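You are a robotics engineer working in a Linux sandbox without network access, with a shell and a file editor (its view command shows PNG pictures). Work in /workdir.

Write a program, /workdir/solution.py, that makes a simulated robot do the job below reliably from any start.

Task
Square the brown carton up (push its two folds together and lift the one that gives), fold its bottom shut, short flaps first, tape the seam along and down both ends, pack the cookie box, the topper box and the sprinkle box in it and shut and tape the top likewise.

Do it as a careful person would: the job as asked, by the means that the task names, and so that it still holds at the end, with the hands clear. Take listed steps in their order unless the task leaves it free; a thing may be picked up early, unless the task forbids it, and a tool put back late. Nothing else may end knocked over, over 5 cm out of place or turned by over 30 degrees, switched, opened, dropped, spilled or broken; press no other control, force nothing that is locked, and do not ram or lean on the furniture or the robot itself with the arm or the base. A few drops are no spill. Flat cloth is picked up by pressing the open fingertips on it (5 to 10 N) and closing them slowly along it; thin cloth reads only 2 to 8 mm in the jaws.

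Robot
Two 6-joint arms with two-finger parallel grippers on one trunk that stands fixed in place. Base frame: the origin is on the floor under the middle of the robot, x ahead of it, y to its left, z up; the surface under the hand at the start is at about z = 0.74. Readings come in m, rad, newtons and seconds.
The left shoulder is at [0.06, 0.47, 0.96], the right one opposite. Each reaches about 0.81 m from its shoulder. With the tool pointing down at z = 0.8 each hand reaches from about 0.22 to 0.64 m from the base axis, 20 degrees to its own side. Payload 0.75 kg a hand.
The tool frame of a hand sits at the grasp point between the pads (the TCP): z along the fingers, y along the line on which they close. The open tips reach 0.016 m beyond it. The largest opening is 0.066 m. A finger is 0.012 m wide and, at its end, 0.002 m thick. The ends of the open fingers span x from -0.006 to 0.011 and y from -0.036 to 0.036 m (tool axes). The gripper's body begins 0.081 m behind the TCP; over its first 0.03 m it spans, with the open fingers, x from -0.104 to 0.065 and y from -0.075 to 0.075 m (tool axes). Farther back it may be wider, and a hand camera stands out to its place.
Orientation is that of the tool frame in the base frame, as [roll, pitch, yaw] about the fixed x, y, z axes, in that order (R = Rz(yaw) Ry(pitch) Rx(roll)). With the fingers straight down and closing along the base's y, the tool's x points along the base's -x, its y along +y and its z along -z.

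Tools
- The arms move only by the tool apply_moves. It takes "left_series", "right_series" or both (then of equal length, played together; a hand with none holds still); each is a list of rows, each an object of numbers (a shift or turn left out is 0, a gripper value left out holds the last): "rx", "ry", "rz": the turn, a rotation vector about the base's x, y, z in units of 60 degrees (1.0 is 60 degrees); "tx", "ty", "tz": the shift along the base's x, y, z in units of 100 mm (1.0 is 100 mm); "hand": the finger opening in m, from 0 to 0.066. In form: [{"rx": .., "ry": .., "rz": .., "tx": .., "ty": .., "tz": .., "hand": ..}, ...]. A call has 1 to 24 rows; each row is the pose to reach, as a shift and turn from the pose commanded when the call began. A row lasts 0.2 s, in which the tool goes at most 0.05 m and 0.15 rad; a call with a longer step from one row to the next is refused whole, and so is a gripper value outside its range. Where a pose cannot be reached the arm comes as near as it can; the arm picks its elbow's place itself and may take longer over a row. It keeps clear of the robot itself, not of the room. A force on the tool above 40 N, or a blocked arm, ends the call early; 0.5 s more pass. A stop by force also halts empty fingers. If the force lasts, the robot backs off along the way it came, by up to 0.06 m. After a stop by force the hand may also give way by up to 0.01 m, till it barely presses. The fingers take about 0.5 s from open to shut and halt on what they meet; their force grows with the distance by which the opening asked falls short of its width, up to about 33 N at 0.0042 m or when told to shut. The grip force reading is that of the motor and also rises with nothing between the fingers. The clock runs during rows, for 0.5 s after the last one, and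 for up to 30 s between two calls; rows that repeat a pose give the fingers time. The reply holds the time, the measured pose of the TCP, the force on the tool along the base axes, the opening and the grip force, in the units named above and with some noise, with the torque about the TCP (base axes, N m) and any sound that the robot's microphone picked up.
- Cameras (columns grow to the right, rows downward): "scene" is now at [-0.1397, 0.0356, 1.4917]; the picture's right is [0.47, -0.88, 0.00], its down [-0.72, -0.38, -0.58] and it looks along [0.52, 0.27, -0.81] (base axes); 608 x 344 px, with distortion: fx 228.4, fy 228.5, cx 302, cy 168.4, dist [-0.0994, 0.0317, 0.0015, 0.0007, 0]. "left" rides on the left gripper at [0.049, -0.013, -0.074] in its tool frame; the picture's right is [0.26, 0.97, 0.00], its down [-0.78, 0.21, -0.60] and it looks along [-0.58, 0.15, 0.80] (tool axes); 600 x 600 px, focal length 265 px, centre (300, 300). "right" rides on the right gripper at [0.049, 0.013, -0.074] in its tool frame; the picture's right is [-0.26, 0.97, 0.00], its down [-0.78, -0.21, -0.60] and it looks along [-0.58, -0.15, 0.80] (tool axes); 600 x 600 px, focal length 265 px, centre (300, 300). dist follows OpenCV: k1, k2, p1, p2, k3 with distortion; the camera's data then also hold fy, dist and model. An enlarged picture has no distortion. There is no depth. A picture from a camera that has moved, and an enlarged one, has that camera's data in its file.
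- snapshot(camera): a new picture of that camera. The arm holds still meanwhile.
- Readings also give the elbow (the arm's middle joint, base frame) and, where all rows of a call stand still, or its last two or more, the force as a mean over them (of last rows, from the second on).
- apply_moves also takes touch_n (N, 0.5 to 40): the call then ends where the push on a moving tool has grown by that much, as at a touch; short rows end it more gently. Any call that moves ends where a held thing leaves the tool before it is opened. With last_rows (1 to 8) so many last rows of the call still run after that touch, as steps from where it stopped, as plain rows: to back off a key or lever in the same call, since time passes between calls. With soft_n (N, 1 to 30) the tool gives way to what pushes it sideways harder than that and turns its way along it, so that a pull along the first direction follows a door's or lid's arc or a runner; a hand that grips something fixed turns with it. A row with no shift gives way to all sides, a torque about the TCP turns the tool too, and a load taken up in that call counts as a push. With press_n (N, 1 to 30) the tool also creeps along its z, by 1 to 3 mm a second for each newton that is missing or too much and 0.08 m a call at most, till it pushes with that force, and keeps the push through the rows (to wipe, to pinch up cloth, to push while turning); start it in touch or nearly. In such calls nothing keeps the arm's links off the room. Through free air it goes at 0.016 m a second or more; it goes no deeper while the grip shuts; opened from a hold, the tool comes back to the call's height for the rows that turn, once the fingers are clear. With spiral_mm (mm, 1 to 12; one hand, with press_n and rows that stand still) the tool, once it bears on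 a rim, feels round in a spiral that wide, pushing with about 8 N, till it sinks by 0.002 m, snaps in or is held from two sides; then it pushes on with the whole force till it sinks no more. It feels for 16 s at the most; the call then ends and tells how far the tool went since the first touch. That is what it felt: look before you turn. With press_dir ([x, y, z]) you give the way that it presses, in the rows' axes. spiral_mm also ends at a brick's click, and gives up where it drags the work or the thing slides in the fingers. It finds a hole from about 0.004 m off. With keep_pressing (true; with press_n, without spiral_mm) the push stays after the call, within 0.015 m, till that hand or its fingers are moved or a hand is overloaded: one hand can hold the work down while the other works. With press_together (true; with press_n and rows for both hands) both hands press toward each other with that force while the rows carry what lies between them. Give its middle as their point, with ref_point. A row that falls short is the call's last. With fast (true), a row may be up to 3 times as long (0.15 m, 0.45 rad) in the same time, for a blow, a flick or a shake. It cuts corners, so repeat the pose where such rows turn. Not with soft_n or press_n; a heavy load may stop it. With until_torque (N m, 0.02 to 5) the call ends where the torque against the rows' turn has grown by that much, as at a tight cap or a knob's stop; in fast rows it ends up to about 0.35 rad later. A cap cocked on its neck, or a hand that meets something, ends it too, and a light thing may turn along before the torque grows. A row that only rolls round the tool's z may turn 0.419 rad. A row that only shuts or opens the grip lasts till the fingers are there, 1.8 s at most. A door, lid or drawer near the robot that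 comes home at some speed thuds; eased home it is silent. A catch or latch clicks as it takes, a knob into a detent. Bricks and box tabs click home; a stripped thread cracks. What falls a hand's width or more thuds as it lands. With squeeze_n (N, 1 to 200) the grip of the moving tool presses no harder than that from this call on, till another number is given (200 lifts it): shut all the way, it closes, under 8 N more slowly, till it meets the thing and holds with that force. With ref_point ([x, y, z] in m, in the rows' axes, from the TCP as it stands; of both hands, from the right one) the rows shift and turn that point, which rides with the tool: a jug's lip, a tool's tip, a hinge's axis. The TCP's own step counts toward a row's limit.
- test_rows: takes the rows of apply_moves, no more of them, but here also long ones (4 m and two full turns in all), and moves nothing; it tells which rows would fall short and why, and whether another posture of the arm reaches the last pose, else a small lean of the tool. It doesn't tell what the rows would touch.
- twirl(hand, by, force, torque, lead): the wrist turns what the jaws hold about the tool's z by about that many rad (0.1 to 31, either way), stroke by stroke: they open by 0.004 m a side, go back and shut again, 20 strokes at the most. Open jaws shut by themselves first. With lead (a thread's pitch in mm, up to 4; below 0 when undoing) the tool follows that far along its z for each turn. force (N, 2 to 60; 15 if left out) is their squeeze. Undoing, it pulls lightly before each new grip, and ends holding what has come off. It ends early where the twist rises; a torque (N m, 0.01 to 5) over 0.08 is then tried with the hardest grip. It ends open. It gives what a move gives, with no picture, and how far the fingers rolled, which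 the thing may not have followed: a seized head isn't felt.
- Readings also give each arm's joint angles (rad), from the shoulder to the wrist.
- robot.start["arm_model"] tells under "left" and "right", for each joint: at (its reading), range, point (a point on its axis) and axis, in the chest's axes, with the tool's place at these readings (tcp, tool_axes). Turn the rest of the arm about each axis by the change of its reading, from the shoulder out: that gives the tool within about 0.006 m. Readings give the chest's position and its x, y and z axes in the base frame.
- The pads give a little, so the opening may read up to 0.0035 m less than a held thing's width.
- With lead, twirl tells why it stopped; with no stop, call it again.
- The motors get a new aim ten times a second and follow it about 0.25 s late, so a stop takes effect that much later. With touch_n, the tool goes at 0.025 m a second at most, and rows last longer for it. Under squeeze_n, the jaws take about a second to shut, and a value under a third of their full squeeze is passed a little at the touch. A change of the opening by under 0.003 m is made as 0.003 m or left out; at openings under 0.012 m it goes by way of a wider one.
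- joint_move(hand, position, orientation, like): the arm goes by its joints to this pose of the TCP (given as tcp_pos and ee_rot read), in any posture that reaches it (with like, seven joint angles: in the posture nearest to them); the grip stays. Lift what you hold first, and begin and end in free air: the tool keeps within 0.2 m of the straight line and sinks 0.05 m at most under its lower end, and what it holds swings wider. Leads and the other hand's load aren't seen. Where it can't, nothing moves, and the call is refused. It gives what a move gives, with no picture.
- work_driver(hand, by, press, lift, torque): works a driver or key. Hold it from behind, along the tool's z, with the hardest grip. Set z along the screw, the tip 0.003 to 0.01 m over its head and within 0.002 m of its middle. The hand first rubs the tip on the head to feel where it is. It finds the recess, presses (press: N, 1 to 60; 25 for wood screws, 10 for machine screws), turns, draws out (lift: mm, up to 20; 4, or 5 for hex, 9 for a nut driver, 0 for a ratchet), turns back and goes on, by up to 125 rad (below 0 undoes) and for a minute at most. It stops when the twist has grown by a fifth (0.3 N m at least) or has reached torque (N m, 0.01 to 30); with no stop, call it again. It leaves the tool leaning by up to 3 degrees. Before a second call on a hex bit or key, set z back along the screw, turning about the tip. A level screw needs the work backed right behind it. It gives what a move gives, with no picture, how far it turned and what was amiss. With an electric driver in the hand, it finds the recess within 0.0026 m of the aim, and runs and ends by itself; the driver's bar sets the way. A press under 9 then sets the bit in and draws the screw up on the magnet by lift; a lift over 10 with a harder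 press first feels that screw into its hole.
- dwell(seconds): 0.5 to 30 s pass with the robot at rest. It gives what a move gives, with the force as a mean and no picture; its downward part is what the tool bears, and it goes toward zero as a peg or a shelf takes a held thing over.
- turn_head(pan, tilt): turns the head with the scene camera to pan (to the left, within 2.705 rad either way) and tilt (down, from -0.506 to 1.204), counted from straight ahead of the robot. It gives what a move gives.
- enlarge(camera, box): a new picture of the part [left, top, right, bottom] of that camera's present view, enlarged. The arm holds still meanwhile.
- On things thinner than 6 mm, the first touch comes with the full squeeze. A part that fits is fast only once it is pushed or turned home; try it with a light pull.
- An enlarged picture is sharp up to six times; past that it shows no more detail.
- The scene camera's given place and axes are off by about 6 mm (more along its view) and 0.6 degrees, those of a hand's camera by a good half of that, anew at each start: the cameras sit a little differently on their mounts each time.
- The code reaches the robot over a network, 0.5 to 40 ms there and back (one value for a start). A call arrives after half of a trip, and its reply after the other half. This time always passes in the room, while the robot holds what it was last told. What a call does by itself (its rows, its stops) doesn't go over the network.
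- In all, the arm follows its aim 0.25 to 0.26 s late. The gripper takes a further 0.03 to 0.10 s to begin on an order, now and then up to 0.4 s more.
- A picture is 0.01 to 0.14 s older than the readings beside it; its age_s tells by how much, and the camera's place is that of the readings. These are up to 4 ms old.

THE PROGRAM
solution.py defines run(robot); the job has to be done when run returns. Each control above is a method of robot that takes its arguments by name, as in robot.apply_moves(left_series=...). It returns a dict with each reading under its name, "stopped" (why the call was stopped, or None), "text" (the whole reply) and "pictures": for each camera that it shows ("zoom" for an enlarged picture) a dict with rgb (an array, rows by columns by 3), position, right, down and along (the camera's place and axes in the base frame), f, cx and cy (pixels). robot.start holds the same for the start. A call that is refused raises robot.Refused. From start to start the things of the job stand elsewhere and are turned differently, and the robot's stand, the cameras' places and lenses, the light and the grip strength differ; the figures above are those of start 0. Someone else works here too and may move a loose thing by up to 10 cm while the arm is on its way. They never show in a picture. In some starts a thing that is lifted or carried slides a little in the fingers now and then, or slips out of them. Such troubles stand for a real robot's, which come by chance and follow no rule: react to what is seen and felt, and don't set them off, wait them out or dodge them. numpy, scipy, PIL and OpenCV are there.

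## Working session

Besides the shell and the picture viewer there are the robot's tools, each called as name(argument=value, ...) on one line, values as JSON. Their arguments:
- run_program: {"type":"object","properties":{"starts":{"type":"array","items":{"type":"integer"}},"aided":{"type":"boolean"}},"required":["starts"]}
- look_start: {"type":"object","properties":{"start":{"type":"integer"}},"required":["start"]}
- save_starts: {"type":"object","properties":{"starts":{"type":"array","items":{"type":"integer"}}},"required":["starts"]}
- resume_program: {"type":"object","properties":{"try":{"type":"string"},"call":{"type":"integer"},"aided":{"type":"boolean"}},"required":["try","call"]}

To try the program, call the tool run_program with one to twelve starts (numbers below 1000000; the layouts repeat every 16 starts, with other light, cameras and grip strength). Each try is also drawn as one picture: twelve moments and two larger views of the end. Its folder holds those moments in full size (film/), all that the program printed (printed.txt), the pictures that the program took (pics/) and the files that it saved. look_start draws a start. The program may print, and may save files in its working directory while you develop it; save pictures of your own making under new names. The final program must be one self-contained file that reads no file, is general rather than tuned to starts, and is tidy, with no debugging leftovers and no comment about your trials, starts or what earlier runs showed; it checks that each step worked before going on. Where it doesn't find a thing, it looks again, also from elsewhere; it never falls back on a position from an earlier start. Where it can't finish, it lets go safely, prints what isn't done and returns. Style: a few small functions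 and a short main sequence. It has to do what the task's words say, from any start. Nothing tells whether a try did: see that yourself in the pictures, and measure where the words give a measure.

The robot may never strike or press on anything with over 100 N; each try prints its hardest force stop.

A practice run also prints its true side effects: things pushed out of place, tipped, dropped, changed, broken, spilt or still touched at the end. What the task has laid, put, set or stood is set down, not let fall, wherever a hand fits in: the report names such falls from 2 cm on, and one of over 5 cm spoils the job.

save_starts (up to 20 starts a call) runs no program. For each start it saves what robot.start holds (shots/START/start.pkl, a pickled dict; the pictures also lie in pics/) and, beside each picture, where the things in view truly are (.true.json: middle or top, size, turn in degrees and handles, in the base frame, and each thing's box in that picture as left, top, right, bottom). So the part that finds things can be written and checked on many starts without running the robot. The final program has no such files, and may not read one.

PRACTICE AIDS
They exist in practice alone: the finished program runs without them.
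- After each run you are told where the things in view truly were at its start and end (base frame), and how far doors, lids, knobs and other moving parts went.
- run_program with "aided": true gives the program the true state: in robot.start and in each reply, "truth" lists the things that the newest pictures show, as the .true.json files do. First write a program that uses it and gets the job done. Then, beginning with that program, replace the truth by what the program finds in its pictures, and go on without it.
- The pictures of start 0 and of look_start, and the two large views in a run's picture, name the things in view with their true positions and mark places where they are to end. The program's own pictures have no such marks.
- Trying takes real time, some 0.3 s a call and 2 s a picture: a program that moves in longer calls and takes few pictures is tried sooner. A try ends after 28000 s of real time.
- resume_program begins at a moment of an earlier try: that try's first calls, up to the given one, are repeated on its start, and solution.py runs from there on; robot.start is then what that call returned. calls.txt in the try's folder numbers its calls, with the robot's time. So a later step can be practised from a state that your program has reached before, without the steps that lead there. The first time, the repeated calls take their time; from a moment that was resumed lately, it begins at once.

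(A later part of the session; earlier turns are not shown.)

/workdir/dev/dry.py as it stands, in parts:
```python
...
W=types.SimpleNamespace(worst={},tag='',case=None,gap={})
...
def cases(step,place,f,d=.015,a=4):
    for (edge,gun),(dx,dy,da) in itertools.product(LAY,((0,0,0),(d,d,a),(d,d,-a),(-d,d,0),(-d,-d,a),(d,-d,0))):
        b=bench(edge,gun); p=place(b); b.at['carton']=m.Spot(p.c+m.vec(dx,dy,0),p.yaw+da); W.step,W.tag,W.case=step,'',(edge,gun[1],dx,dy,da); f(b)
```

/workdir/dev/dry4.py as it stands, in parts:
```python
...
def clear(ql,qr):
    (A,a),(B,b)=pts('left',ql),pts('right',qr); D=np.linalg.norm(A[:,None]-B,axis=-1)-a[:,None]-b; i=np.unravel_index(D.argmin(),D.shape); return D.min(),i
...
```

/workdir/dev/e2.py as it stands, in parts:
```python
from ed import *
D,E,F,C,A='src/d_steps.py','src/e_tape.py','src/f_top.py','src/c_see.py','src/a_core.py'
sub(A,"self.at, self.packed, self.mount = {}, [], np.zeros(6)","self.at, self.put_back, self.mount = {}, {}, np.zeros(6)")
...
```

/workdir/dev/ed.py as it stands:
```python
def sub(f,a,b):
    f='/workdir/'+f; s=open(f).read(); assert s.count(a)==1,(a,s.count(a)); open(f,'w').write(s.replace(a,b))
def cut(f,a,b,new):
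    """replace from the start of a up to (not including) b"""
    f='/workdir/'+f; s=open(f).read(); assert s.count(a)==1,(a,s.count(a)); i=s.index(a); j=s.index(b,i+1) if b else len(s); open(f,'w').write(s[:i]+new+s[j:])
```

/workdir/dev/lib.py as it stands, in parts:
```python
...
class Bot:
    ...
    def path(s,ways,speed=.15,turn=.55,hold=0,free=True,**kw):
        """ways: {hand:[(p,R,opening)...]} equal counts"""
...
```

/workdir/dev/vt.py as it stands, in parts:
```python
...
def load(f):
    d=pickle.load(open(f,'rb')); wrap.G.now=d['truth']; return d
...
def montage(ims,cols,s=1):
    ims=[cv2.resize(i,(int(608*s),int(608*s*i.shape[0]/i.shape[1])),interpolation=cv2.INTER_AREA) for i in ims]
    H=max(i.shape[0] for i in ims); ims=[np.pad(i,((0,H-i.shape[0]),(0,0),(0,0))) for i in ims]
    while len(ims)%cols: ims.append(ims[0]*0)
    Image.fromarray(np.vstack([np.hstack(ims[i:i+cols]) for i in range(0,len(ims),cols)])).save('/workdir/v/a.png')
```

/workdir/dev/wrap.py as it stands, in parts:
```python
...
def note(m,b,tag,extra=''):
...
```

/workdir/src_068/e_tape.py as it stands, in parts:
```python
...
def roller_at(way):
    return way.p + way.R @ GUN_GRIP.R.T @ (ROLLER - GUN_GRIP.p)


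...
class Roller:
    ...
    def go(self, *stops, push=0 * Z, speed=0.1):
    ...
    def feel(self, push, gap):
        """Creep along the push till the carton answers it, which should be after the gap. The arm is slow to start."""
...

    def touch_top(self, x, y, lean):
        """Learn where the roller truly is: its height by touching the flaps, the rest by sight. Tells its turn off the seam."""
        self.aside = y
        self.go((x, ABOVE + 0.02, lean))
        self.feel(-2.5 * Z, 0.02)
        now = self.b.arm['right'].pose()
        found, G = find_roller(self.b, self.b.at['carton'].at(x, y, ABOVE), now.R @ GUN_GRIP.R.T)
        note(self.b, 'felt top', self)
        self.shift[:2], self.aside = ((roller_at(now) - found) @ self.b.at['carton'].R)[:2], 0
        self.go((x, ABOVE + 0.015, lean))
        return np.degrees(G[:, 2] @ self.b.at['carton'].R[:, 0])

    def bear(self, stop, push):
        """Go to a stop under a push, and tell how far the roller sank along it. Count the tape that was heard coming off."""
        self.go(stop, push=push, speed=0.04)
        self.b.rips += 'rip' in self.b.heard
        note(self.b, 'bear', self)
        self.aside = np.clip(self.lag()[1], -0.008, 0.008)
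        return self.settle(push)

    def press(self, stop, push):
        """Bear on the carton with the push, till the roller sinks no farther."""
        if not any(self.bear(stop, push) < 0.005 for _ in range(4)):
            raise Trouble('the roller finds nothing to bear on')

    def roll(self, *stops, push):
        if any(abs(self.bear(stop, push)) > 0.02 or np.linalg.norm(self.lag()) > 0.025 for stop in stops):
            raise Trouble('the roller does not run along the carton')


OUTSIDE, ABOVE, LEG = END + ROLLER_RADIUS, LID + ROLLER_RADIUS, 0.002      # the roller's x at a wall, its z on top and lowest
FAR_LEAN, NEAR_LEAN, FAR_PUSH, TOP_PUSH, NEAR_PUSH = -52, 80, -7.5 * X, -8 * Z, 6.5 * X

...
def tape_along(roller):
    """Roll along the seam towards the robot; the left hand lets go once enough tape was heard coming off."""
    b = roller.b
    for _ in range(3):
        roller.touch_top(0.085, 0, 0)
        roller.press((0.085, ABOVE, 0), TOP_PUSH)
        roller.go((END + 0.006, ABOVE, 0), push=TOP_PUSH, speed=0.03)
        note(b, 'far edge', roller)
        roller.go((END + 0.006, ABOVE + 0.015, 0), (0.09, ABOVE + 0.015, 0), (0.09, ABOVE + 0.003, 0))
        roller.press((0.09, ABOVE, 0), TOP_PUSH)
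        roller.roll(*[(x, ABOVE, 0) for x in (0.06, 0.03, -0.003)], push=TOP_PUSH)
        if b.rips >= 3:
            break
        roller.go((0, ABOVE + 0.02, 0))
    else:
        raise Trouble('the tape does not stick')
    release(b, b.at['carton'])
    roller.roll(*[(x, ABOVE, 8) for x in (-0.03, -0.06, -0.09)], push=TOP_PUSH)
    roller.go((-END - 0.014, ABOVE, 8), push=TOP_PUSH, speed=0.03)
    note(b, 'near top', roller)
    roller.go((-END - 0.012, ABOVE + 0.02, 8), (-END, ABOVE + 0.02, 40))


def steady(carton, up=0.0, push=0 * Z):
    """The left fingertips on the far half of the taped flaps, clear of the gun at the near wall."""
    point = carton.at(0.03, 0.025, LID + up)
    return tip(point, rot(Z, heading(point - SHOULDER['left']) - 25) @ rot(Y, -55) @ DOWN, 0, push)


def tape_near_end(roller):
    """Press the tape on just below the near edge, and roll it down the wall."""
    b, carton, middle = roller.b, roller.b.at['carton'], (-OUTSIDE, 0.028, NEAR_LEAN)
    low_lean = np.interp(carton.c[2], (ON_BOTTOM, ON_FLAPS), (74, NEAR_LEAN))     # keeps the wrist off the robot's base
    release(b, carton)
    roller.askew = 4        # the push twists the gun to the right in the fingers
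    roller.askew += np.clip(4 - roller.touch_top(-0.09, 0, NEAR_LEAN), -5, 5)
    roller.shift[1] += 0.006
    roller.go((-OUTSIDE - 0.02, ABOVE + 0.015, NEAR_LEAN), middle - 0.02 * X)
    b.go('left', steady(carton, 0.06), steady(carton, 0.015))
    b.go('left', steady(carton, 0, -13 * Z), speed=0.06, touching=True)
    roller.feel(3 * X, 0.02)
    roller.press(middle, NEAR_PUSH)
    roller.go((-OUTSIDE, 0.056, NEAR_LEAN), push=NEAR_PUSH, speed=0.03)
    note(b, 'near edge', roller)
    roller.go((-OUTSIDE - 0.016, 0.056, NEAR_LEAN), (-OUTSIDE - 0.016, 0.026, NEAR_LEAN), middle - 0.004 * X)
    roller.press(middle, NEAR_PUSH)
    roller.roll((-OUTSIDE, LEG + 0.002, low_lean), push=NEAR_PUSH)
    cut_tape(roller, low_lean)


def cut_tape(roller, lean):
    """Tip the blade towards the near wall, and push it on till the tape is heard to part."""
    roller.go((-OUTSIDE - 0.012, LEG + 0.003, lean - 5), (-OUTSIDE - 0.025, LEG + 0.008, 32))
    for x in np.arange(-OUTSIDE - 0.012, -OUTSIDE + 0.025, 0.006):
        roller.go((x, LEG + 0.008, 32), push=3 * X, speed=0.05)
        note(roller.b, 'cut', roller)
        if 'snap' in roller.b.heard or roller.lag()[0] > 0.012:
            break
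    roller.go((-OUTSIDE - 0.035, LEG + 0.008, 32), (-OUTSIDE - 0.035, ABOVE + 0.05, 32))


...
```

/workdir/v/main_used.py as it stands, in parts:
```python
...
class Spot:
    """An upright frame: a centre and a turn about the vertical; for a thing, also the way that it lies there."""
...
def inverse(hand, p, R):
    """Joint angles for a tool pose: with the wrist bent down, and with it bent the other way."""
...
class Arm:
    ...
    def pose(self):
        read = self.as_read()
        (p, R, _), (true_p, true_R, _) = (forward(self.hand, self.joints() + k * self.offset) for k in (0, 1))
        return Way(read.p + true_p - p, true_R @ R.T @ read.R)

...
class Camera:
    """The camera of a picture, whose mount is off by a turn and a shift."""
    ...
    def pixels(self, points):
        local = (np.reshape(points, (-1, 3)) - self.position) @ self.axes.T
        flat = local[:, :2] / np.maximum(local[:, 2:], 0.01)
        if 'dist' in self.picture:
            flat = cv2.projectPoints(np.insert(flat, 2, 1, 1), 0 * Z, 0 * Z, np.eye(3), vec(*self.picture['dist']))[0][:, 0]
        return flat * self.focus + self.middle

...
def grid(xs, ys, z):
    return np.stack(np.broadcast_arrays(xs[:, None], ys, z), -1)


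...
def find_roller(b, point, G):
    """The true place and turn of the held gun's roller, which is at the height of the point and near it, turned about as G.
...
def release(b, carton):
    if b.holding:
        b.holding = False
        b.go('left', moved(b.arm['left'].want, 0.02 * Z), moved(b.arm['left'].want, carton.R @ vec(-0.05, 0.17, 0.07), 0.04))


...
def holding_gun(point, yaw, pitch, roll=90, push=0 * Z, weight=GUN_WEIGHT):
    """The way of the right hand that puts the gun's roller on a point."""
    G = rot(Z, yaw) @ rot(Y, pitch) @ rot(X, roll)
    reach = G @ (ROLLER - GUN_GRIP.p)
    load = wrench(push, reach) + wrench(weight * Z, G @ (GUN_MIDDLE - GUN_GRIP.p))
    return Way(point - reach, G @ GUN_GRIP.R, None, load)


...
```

run_program(starts=[43], aided=true)

```text
start 43: the program ran to its end; ended at 9 s after 39 calls; force stops 0; side effects: none; picture: runs/070_start43/film.png
truly, at the start (base frame, m): brown carton middle [0.423, 0.14, 0.742], turned -90.0 degrees; cookie box middle [0.619, 0.215, 0.759], turned -132.0 degrees; brown carton inside top [0.381, 0.14, 0.818], turned -90.0 degrees; topper box middle [0.625, 0.426, 0.757], turned 88.0 degrees; sprinkle box middle [0.505, -0.179, 0.758], turned 169.0 degrees; brown carton back bottom flap middle [0.337, -0.01, 0.751], turned to 0.0 degrees (shut 90.0, open 0.0); brown carton back wall middle [0.423, -0.01, 0.751], turned to 178.0 degrees (shut 90.0, open 0.0); brown carton back top flap middle [0.509, -0.01, 0.751], turned to 0.0 degrees (shut 90.0, open 0.0); brown carton left wall middle [0.423, 0.175, 0.748], turned to 2.0 degrees (shut 90.0, open 0.0); brown carton left bottom flap middle [0.341, 0.175, 0.748], turned to 0.0 degrees (shut 90.0, open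 0.0); brown carton left top flap middle [0.505, 0.175, 0.748], turned to 0.0 degrees (shut 90.0, open 0.0); brown carton front bottom flap middle [0.337, 0.14, 0.742], turned to 0.0 degrees (shut 90.0, open 0.0); brown carton front top flap middle [0.509, 0.14, 0.742], turned to 0.0 degrees (shut 90.0, open 0.0); red tape gun middle [0.452, -0.321, 0.769], turned 10.0 degrees
truly, at the end (base frame, m): brown carton middle [0.423, 0.14, 0.742], turned -90.0 degrees; cookie box middle [0.619, 0.215, 0.759], turned -132.0 degrees; brown carton inside top [0.381, 0.14, 0.818], turned -90.0 degrees; topper box middle [0.625, 0.426, 0.757], turned 88.0 degrees; sprinkle box middle [0.505, -0.179, 0.758], turned 169.0 degrees; brown carton left bottom flap middle [0.341, 0.175, 0.748], turned to 0.0 degrees (shut 90.0, open 0.0); brown carton front bottom flap middle [0.337, 0.14, 0.742], turned to 0.0 degrees (shut 90.0, open 0.0); brown carton left wall middle [0.423, 0.175, 0.748], turned to 2.0 degrees (shut 90.0, open 0.0); brown carton back bottom flap middle [0.337, -0.01, 0.751], turned to 0.0 degrees (shut 90.0, open 0.0); brown carton back wall middle [0.423, -0.01, 0.751], turned to 178.0 degrees (shut 90.0, open 0.0); brown carton left top flap middle [0.505, 0.175, 0.748], turned to 0.0 degrees (shut 90.0, open 0.0); brown carton front top flap middle [0.509, 0.14, 0.742], turned to 0.0 degrees (shut 90.0, open 0.0); brown carton back top flap middle [0.509, -0.01, 0.751], turned to 0.0 degrees (shut 90.0, open 0.0)
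truly, parts that move: brown carton back bottom flap turns from 90 (shut) to 0 (open) degrees: 0 at the start, 0 to 0 on the way, 0 at the end; brown carton back wall turns from 90 (shut) to 0 (open) degrees: 178 at the start, 178 to 178 on the way, 178 at the end; brown carton back top flap turns from 90 (shut) to 0 (open) degrees: 0 at the start, 0 to 0 on the way, 0 at the end; brown carton left wall turns from 90 (shut) to 0 (open) degrees: 2 at the start, 2 to 2 on the way, 2 at the end; brown carton left bottom flap turns from 90 (shut) to 0 (open) degrees: 0 at the start, 0 to 0 on the way, 0 at the end; brown carton left top flap turns from 90 (shut) to 0 (open) degrees: 0 at the start, 0 to 0 on the way, 0 at the end; brown carton front bottom flap turns from 90 (shut) to 0 (open) degrees: 0 at the start, 0 to 0 on the way, 0 at the end; brown carton front top flap turns from 90 (shut) to 0 (open) degrees: 0 at the start, 0 to 0 on the way, 0 at the end
80 90 z8(w153,7,863) z48(w138,21,903) z56(w141,-41,911) z60(w125,-30,915) z60(w125,15,915) z60(w115,-68,915)
74 90 z-8(w159,2,864) z-8(w144,16,864) z36(w147,-46,908) z40(w131,-34,912) z40(w131,11,912) z44(w122,-71,916)
86 80 z4(w156,16,873) z56(w141,30,925) z60(w143,-32,929) z60(w126,-20,929) z60(w126,25,929) z60(w116,-59,929)
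86 76 z0(w160,19,881) z52(w145,33,933) z56(w146,-28,937) z60(w130,-17,941) z60(w130,28,941) z60(w119,-54,941)
86 72 z-8(w164,23,885) z44(w150,37,937) z52(w150,-24,945) z56(w134,-12,949) z56(w134,33,949) z56(w122,-49,949)
90 72 z12(w159,28,893) z60(w145,42,941) z60(w144,-20,941) z60(w128,-8,941) z60(w128,37,941) z60(w116,-46,941)
```

```bash
cd /workdir/dev; cat > /tmp/e.py <<'EOF'
from ed import *
cut('src/e_tape.py','    def touch_top(self','    def bear(self','''    def sight(self):
        """Learn by sight where the roller truly is, at the height of its stop. Tells its turn off the seam."""
        now, (x, z, _) = self.b.arm['right'].pose(), self.stop
        found, G = find_roller(self.b, self.b.at['carton'].at(x, self.aside, z), now.R @ GUN_GRIP.R.T)
        note(self.b, 'sighted', self)
        self.shift[:2], self.aside = ((roller_at(now) - found) @ self.b.at['carton'].R)[:2], 0
        return np.degrees(G[:, 2] @ self.b.at['carton'].R[:, 0])

    def touch_top(self, x, y, lean):
        """Learn where the roller truly is: its height by touching the flaps, the rest by sight."""
        self.aside = y
        self.go((x, ABOVE + 0.02, lean))
        self.feel(-2.5 * Z, 0.02)
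        self.sight()
        self.go((x, ABOVE + 0.015, lean))

''')
sub('src/e_tape.py',"roller.go((-END - 0.014, ABOVE, 8), push=TOP_PUSH, speed=0.03)","roller.go((-0.09, ABOVE, 8), (-END - 0.012, ABOVE, 8), push=1.35 * TOP_PUSH, speed=0.03)")
cut('src/e_tape.py','def tape_near_end(','def cut_tape(','''def tape_near_end(roller):
    """Press the tape on just below the near edge, and roll it down the wall."""
    b, carton = roller.b, roller.b.at['carton']
    middle, high = vec(-OUTSIDE, 0.03, NEAR_LEAN), vec(-OUTSIDE, 0.043, NEAR_LEAN)
    release(b, carton)
    roller.askew, roller.shift[2] = 4, 0        # the push twists the gun to the right in the fingers
    roller.go((-0.09, ABOVE + 0.018, NEAR_LEAN))
    roller.askew += np.clip(4 - roller.sight(), -5, 4)
    roller.shift[1] += 0.006
    roller.go((-OUTSIDE - 0.017, ABOVE + 0.018, NEAR_LEAN), middle - 0.017 * X)
    b.go('left', steady(carton, 0.06), steady(carton, 0.015))
    b.go('left', steady(carton, 0, -13 * Z), speed=0.06, touching=True)
    roller.feel(3 * X, 0.017)
    roller.press(middle, NEAR_PUSH)
    roller.go(middle - 0.008 * X, high - 0.008 * X, high - 0.003 * X)
    roller.go(high, push=NEAR_PUSH, speed=0.04)
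    note(b, 'near edge', roller)
    roller.go(high - 0.01 * X, middle - 0.01 * X, middle - 0.003 * X)
    roller.press(middle, NEAR_PUSH)
    roller.roll((-OUTSIDE, LEG + 0.002, NEAR_LEAN), push=NEAR_PUSH)
    cut_tape(roller, NEAR_LEAN)


''')
sub('src/e_tape.py',"= -52, 80, -7.5","= -52, 86, -7.5")
EOF
PYTHONPATH=. python /tmp/e.py; cat > dry6.py <<'EOF'
from dry import *
def seal(b): W.gap['g']=.022; b.bare=list(m.TAPING); m.seal(b,'x'); W.gap.clear()
import dry
for x,y,yaw in eval(sys.argv[1]):
    W.worst.clear()
    def top(b): return m.Spot(m.vec(x,max(y,b.gun_home.c[1]+.21),.79),yaw)
    cases('tape2',top,seal,.007,3)
    print(x,y,yaw,' | '.join('%s %.3f %s'%(k[1],v[0],v[1]) for k,v in sorted(W.worst.items()) if v[0]>-.01))
EOF
time python dry6.py "[(.498,-.045,-44),(.498,-.045,-52),(.498,-.045,-60),(.498,0,-52),(.498,0,-60),(.52,0,-52),(.52,0.02,-44),(.48,0,-68)]"
```

```text
0.498 -0.045 -44 r limit 0.124 bear | r rail 0.017 sighted | r railtable 0.025 bear | r wrist 0.005 sighted | r wristlow 0.012 bear
0.498 -0.045 -52 r limit 0.363 bear | r rail -0.004 sighted | r railtable 0.025 bear | r wrist 0.056 sighted | r wristlow 0.008 bear
0.498 -0.045 -60 l wrist 0.004 bear | r limit 0.362 bear | r railtable 0.025 bear | r wrist 0.105 sighted | r wristlow -0.008 bear
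0.498 0 -52 r limit 0.363 bear | r rail -0.004 sighted | r railtable 0.025 bear | r wrist 0.056 sighted | r wristlow 0.003 bear
0.498 0 -60 r limit 0.356 bear | r railtable 0.025 bear | r wrist 0.105 sighted
0.52 0 -52 r limit 0.362 bear | r railtable 0.025 bear | r wrist 0.059 sighted
0.52 0.02 -44 r limit 0.360 bear | r rail -0.004 sighted | r railtable 0.025 bear | r wrist 0.026 sighted | r wristlow -0.006 bear
0.48 0 -68 l wrist 0.005 bear | r limit 0.343 bear | r railtable 0.025 bear | r wrist 0.148 sighted
real	1m0.667s
user	1m0.780s
sys	0m0.054s
```

```bash
cd /workdir/dev; cat > /tmp/p.py <<'EOF'
import sys; sys.path.insert(0,'/workdir/dev')
from dry import *
for cx,cy,yaw,cz in ((.498,-.045,-44,.79),(.498,0,-44,.79),(.515,-.045,-44,.79),(.515,-.07,-48,.79),(.53,-.045,-40,.79),(.37,.01,-27,.864),(.395,.03,-27,.864)):
  for lean,roll in ((80,90),(86,90),(86,80)):
    c=m.Spot(m.vec(cx,cy,cz),yaw); o=''
    for x,z in ((-.1253-.017,.03),(-.1253,.004)):
        w=m.holding_gun(c.at(x,0,z),yaw+4,90-lean,roll); q=m.inverse('right',w.p,w.R)[1]; wr=w.p-m.WRIST*w.R[:,2]
        o+=' q%s d%.3f w%s'%(q.round(2),np.linalg.norm(wr-m.SHOULDER['right']),wr.round(3))
    print(cx,cy,yaw,lean,roll,o)
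EOF
python /tmp/p.py
```

```text
0.498 -0.045 -44 80 90  q[ 1.41  0.93  1.39  0.71 -0.89 -1.89] d0.501 w[0.141 0.019 0.885] q[ 1.38  0.98  1.42  0.65 -0.93 -1.82] d0.497 w[0.153 0.007 0.859]
0.498 -0.045 -44 86 90  q[ 1.42  0.99  1.35  0.72 -0.91 -1.99] d0.507 w[0.136 0.023 0.866] q[ 1.39  1.03  1.38  0.65 -0.95 -1.92] d0.503 w[0.148 0.011 0.84 ]
0.498 -0.045 -44 86 80  q[ 1.4   0.93  1.35  0.86 -0.7  -2.13] d0.509 w[0.143 0.028 0.899] q[ 1.38  0.96  1.38  0.77 -0.73 -2.03] d0.503 w[0.156 0.016 0.873]
0.498 0 -44 80 90  q[ 1.42  1.07  1.1   0.83 -0.79 -2.05] d0.545 w[0.141 0.064 0.885] q[ 1.39  1.1   1.14  0.75 -0.82 -1.96] d0.540 w[0.153 0.052 0.859]
0.498 0 -44 86 90  q[ 1.43  1.12  1.05  0.83 -0.8  -2.15] d0.551 w[0.136 0.068 0.866] q[ 1.4   1.15  1.09  0.76 -0.83 -2.07] d0.547 w[0.148 0.056 0.84 ]
0.498 0 -44 86 80  q[ 1.42  1.07  1.04  1.05 -0.61 -2.36] d0.553 w[0.143 0.073 0.899] q[ 1.39  1.09  1.09  0.94 -0.64 -2.23] d0.547 w[0.156 0.061 0.873]
0.515 -0.045 -44 80 90  q[ 1.37  0.94  1.37  0.68 -0.87 -1.88] d0.504 w[0.158 0.019 0.885] q[ 1.34  0.98  1.4   0.61 -0.91 -1.8 ] d0.500 w[0.17  0.007 0.859]
0.515 -0.045 -44 86 90  q[ 1.38  0.99  1.34  0.68 -0.89 -1.98] d0.510 w[0.153 0.023 0.866] q[ 1.36  1.04  1.36  0.62 -0.93 -1.91] d0.507 w[0.165 0.011 0.84 ]
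0.515 -0.045 -44 86 80  q[ 1.37  0.93  1.33  0.83 -0.67 -2.11] d0.512 w[0.16  0.028 0.899] q[ 1.34  0.97  1.36  0.73 -0.71 -2.01] d0.507 w[0.173 0.016 0.873]
0.515 -0.07 -48 80 90  q[ 1.36  0.94  1.37  0.75 -0.9  -1.92] d0.505 w[0.163 0.019 0.885] q[ 1.34  0.98  1.4   0.68 -0.94 -1.85] d0.500 w[0.174 0.006 0.859]
0.515 -0.07 -48 86 90  q[ 1.37  1.    1.33  0.75 -0.91 -2.02] d0.511 w[0.159 0.023 0.866] q[ 1.35  1.04  1.36  0.69 -0.95 -1.95] d0.507 w[0.17 0.01 0.84]
0.515 -0.07 -48 86 80  q[ 1.36  0.94  1.32  0.9  -0.71 -2.16] d0.512 w[0.166 0.027 0.899] q[ 1.33  0.97  1.36  0.81 -0.74 -2.06] d0.506 w[0.178 0.015 0.873]
0.53 -0.045 -40 80 90  q[ 1.34  0.89  1.5   0.52 -0.89 -1.75] d0.482 w[ 0.169 -0.006  0.885] q[ 1.31  0.94  1.51  0.46 -0.93 -1.68] d0.480 w[ 0.182 -0.017  0.859]
0.53 -0.045 -40 86 90  q[ 1.35  0.94  1.47  0.53 -0.91 -1.85] d0.488 w[ 0.164 -0.003  0.866] q[ 1.32  0.99  1.48  0.47 -0.95 -1.79] d0.486 w[ 0.177 -0.014  0.84 ]
0.53 -0.045 -40 86 80  q[ 1.34  0.88  1.46  0.63 -0.68 -1.95] d0.490 w[0.171 0.003 0.899] q[ 1.31  0.92  1.48  0.54 -0.72 -1.86] d0.486 w[ 0.184 -0.008  0.873]
0.37 0.01 -27 80 90  q[ 1.69  0.63  1.72  0.68 -0.9  -1.87] d0.440 w[ 0.01  -0.033  0.959] q[ 1.65  0.67  1.76  0.61 -0.95 -1.78] d0.431 w[ 0.025 -0.041  0.933]
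0.37 0.01 -27 86 90  q[ 1.7   0.68  1.7   0.68 -0.93 -1.95] d0.443 w[ 0.004 -0.031  0.94 ] q[ 1.66  0.72  1.73  0.61 -0.98 -1.87] d0.436 w[ 0.019 -0.039  0.914]
0.37 0.01 -27 86 80  q[ 1.68  0.62  1.67  0.83 -0.7  -2.1 ] d0.449 w[ 0.01  -0.024  0.973] q[ 1.65  0.65  1.71  0.72 -0.74 -1.99] d0.440 w[ 0.025 -0.032  0.947]
0.395 0.03 -27 80 90  q[ 1.63  0.67  1.63  0.64 -0.84 -1.86] d0.457 w[ 0.035 -0.013  0.959] q[ 1.59  0.71  1.67  0.56 -0.89 -1.77] d0.450 w[ 0.05  -0.021  0.933]
0.395 0.03 -27 86 90  q[ 1.64  0.72  1.61  0.63 -0.87 -1.94] d0.460 w[ 0.029 -0.011  0.94 ] q[ 1.61  0.76  1.65  0.56 -0.92 -1.87] d0.454 w[ 0.044 -0.019  0.914]
0.395 0.03 -27 86 80  q[ 1.63  0.66  1.58  0.79 -0.64 -2.1 ] d0.467 w[ 0.035 -0.004  0.973] q[ 1.59  0.7   1.62  0.68 -0.68 -1.99] d0.459 w[ 0.05  -0.012  0.947]
```

```bash
cd /workdir; ls shots | head -50; cat dev/sv.py; cat dev/vt.py; ls runs/069_start44/see | head -100 | tr '\n' ' '
```

```text
0
1
10
100
101
102
103
104
105
106
107
108
109
11
110
111
112
113
114
115
116
117
118
119
12
13
14
15
2
3
4
5
6
7
8
9
import sys,glob,pickle,cv2,numpy as np
from PIL import Image
# sv cols scale gamma pattern... : montage of see/*.pkl pictures
cols,s,g=int(sys.argv[1]),float(sys.argv[2]),float(sys.argv[3]); ims=[]
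for p in sys.argv[4:]:
    r,k=p.split(':')
    for f in sorted(glob.glob(f'/workdir/runs/{r}/see/{k}*.pkl')):
        im=pickle.load(open(f,'rb'))['pic']['rgb']; im=((im/255.)**g*255).astype('uint8'); im=cv2.resize(im,(int(608*s),int(608*s*im.shape[0]/im.shape[1])),interpolation=cv2.INTER_AREA)
        cv2.putText(im,f.split('/')[-3][-7:]+' '+f.split('/')[-1][:-4],(2,12),0,.4,(0,0,255)); ims.append(im)
H=max(i.shape[0] for i in ims); ims=[np.pad(i,((0,H-i.shape[0]),(0,0),(0,0))) for i in ims]
while len(ims)%cols: ims.append(ims[0]*0)
Image.fromarray(np.vstack([np.hstack(ims[i:i+cols]) for i in range(0,len(ims),cols)])).save('/workdir/v/a.png')
import sys,glob,pickle,time,os; sys.path.insert(0,'/workdir/dev')
import numpy as np,cv2,wrap
from PIL import Image
os.chdir('/workdir/v'); m=wrap.build('abcdef'); os.chdir('/workdir')
PAL=np.array([(255,255,255),(150,110,70),(255,150,0),(255,0,0),(0,0,255),(0,200,0),(40,40,40)],'uint8')
def load(f):
    d=pickle.load(open(f,'rb')); wrap.G.now=d['truth']; return d
def overlay(im,v,parts,col=(0,255,255)):
    for c,k in parts: cv2.polylines(im,[cv2.convexHull((v.pixels(c)*16).round().astype(np.int32))],True,col,1,cv2.LINE_AA,4)
    return im
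def montage(ims,cols,s=1):
    ims=[cv2.resize(i,(int(608*s),int(608*s*i.shape[0]/i.shape[1])),interpolation=cv2.INTER_AREA) for i in ims]
    H=max(i.shape[0] for i in ims); ims=[np.pad(i,((0,H-i.shape[0]),(0,0),(0,0))) for i in ims]
    while len(ims)%cols: ims.append(ims[0]*0)
    Image.fromarray(np.vstack([np.hstack(ims[i:i+cols]) for i in range(0,len(ims),cols)])).save('/workdir/v/a.png')
002_survey_s.pkl 005_survey_z.pkl 007_survey_z.pkl 009_survey_z.pkl 011_survey_z.pkl 013_survey_z.pkl 015_survey_z.pkl 017_survey_z.pkl 019_survey_l.pkl 020_survey_r.pkl 022_open_z.pkl 028_open_z.pkl 034_open_z.pkl 040_open_z.pkl 056_open_z.pkl 057_stand_z.pkl 066_stand_z.pkl 067_tuck_z.pkl 073_shut_z.pkl 080_shut_z.pkl 094_tape_z.pkl 096_tape_z.pkl 100_tape_z.pkl 110_tape_z.pkl 124_tape_z.pkl 144_tape_z.pkl 172_tape_z.pkl 173_tape_z.pkl 175_tape_r.pkl 177_gun_z.pkl 178_flip_z.pkl 189_flip_z.pkl 190_upright_z.pkl 199_upright_z.pkl 200_splay_z.pkl 213_splay_z.pkl 214_cookie_z.pkl 215_cookie_z.pkl 217_cookie_l.pkl 229_cookie_l.pkl 232_topper_z.pkl 233_topper_z.pkl 235_topper_l.pkl 247_topper_l.pkl 250_sprinkle_z.pkl 251_sprinkle_z.pkl 253_sprinkle_r.pkl 265_sprinkle_r.pkl 268_shut2_z.pkl 285_slide_z.pkl 292_slide_z.pkl 293_tape2_z.pkl 295_tape2_z.pkl 299_tape2_z.pkl 311_tape2_z.pkl 325_tape2_z.pkl 348_tape2_z.pkl 362_tape2_z.pkl 363_tape2_z.pkl 374_tape2_z.pkl 378_tape2_z.pkl 392_tape2_z.pkl 410_tape2_z.pkl 411_tape2_z.pkl 415_tape2_z.pkl 429_tape2_z.pkl 458_tape2_z.pkl 459_tape2_z.pkl 461_tape2_r.pkl 463_gun2_z.pkl 474_gun2_z.pkl 
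```

```bash
cd /workdir; cat > /tmp/p.py <<'EOF'
import sys; sys.path.insert(0,'/workdir/dev')
from vt import *
ims=[]
for r in sorted(glob.glob('runs/069_start*')):
    fs=glob.glob(r+'/see/017_survey_z.pkl')
    if not fs: continue
    d=load(fs[0]); v=m.Camera(d['pic'],d['mount']['scene'])
    xs=np.arange(.85,.45,-.0015); ys=np.arange(.3,-.4,-.0015)
    P=m.grid(xs,ys,.74); w=v.pixels(P).reshape(*P.shape[:2],2).astype('float32')
    im=cv2.remap(d['pic']['rgb'],w,None,cv2.INTER_LINEAR)
    for x in (.6,.65,.7,.75): k=int((.85-x)/.0015); im[k,::4]=(255,0,0)
    for y in (0,-.1,-.2): k=int((.3-y)/.0015); im[::4,k]=(0,0,255)
    cv2.putText(im,r[-2:],(2,14),0,.5,(0,0,255)); ims.append(im)
montage(ims,3,.7)
EOF
python /tmp/p.py
```

```text
(no output)
```

View /workdir/v/a.png

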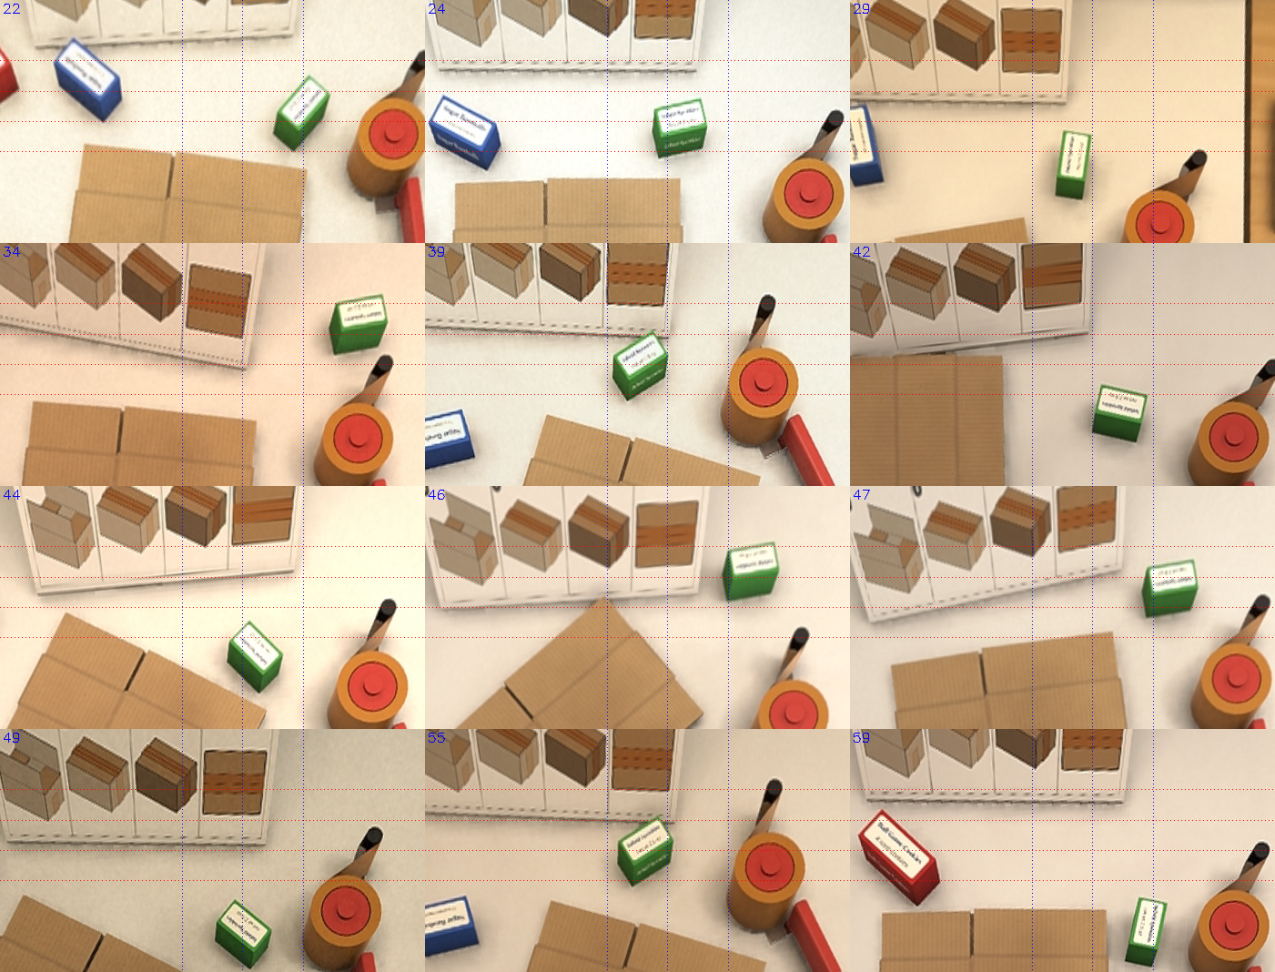

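```bash
cd /workdir; grep -n "gun \|sprink\|Trouble\|!!" runs/069_start47/log.txt | cut -c1-150 | head -50; grep -n "sprink\|^==\|carton" runs/069_start39/log.txt | cut -c1-130 | sed -n 1,60p
```

```text
3: see[17] gun [455 -327]9 q0.89 err[5 3]-1.8
7: see[17] sprink [664 -221]96 q0.83 err[2 -6]-3.1
18: see[34] sprink [588 -252]95 q0.83 err[1 -5]-3.9
56:[102 178s] gun gripped: Bb90 Bw88 fb90 lb94 lw92 rb94 c=[382 8 864] y-27 t0 l[6 3 0]w60 r[0 1 1]w23 
75:  !! 139 None {'heard': 'snap'}
78:  !! 150 None {'heard': 'snap, rip'}
88:  !! 163 None {'heard': 'snap'}
94:== gun call 175 t=286 rt=974
95: see[176] gun [501 -342]-0 q0.79 err[14 -4]-4.4
98:  !! 181 stopped in row 18 (right hand): the held thing left the tool; the commanded pose is now the measured one {}
99:Trouble: stopped in row 18 (right hand): the held thing left the tool; the commanded pose is now the measured one
101: see[187] gun [449 -323]-29B q0.92 err[2 4]0.9
105: see[198] gun [450 -328]8 q0.93 err[6 4]-0.5
147:== sprinkle call 270 t=473 rt=1512
150: see[274] sprink@right [582 -245]99 q0.88 err[8 0]-0.3
177:[322 577s] gun gripped: Bb90 Bt90 Bw88 fb90 ft90 lt90 rb90 rt90 rw92 c=[501 -39 790] y-41 t0 l[0 -2 -1]w60 r[0 1 1]w22 
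181:  !! 337 None {'heard': 'snap, rip, snap, rip'}
199:  !! 370 None {'right hand out of reach, approached as far as the arm can': "row 6 (row 6: the arm would meet the robot's body; short by 0.004 m a
200:  !! 373 None {'right hand out of reach, approached as far as the arm can': "row 1 (row 1: the arm would meet the robot's body; short by 0.02 m an
201:Trouble: a hand does not reach its place
203:  !! 374 None {'heard': 'snap'}
206: see[387] gun [455 -333]9 q0.92 err[6 3]-0.9
207:[393 679s] gun gripped: fb90 ft89 lb90 lt90 lw92 c=[500 -38 790] y-40 t0 r[0 1 0]w23 
211:  !! 406 None {'right hand out of reach, approached as far as the arm can': "row 6 (row 6: the arm would meet the robot's body; short by 0.006 m a
214:  !! 414 None {'right hand out of reach, approached as far as the arm can': "row 4 (row 4: the arm would meet the robot's body; short by 0.006 m a
216:  !! 417 None {'heard': 'snap, rip'}
221:  !! 422 None {'heard': 'snap'}
228: see[435] gun [457 -332]8 q0.92 err[6 4]-1.3
1:== survey call 0 t=0 rt=0
7: see[17] sprink [628 -52]125 q0.86 err[-9 -2]2.4
12:== open call 21 t=27 rt=70
24: see[46] sprink [528 -155]113 q0.91 err[-6 -5]-0.9
32: see[52] sprink [550 -147]85 q0.88 err[-5 -8]0.5
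39: see[68] carton tube [424 166] -91 skew3 fl0,0 q0.99 err[-3 4]0.4
41:== stand call 68 t=105 rt=272
42: see[69] carton tube [424 166] -91 skew3 fl0,-0 q0.99 err[-3 4]0.4
46: see[78] carton open [348 0] -85 skew6 fl0,0 q0.97 err[-5 2]0.5
48:== tuck call 78 t=122 rt=325
49: see[79] carton open [348 0] -84 skew6 fl0,-0 q0.97 err[-5 2]1.5
52:== shut call 84 t=142 rt=374
53: see[85] carton tucked [348 -3] -87 skew3 fl1,-4 q0.98 err[-3 3]-0.2
55: see[92] carton tucked [371 10] -27 skew8 fl-1,-2 q0.92 err[-8 4]0.0
61:== tape call 105 t=186 rt=505
62: see[106] carton bottom shut [378 10] -27 skew3 fl-0,-0 q0.98 err[-7 5]0.5
96: see[179] carton bottom shut [379 7] -26 skew4 fl0,0 q0.98 err[-8 5]1.2
101:== gun call 183 t=306 rt=1015
103:== flip call 184 t=306 rt=1018
104: see[185] carton bottom shut [379 7] -27 skew4 fl0,0 q0.98 err[-8 5]0.2
110: see[196] carton on end [418 -21] -22 skew0 fl-0,-0 q0.93 err[-5 5]2.2
112:== upright call 196 t=330 rt=1096
113: see[197] carton on end [418 -21] -22 skew0 fl0,0 q0.93 err[-6 5]1.8
117: see[206] carton upright [373 18] -19 skew0 fl4,-2 q0.97 err[-9 8]0.1
119:== splay call 206 t=346 rt=1148
120: see[207] carton upright [372 18] -19 skew0 fl3,-2 q0.97 err[-10 8]0.2
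124: see[220] carton upright [377 22] -19 skew-0 fl-45,-54 q0.96 err[-7 4]-0.0
126:== cookie call 220 t=375 rt=1243
127: see[221] carton upright [379 21] -19 skew-0 fl-45,-54 q0.96 err[-6 4]-0.1
136:== topper call 238 t=406 rt=1326
137: see[239] carton upright [377 21] -19 skew0 fl-45,-53 q0.96 err[-7 3]0.3
146:== sprinkle call 256 t=437 rt=1403
147: see[257] carton upright [377 21] -19 skew0 fl-45,-53 q0.92 err[-7 3]0.3
149: see[258] sprink [555 -136]89 q0.96 err[-7 -8]-0.7
152: see[264] sprink [325 -208]96 q0.89 err[-8 -3]-3.3
153: see[266] sprink@right [326 -207]99 q0.84 err[-9 -1]-0.5
155:Trouble: a finger meets the top of the sprinkle box
157: see[276] carton upright [331 -33] -65 skew0 fl-55,-40 q0.85 err[-7 9]-0.8
167: see[286] carton upright [331 -34] -66 skew0 fl-46,-54 q0.85 err[-7 8]-0.9
177: see[296] carton upright [331 -34] -65 skew0 fl-44,-55 q0.86 err[-7 8]-0.7
186: see[306] carton upright [331 -34] -65 skew0 fl-44,-55 q0.86 err[-7 8]-0.7
195:FAILED sprinkle Trouble('gave up') ['g:9']
```

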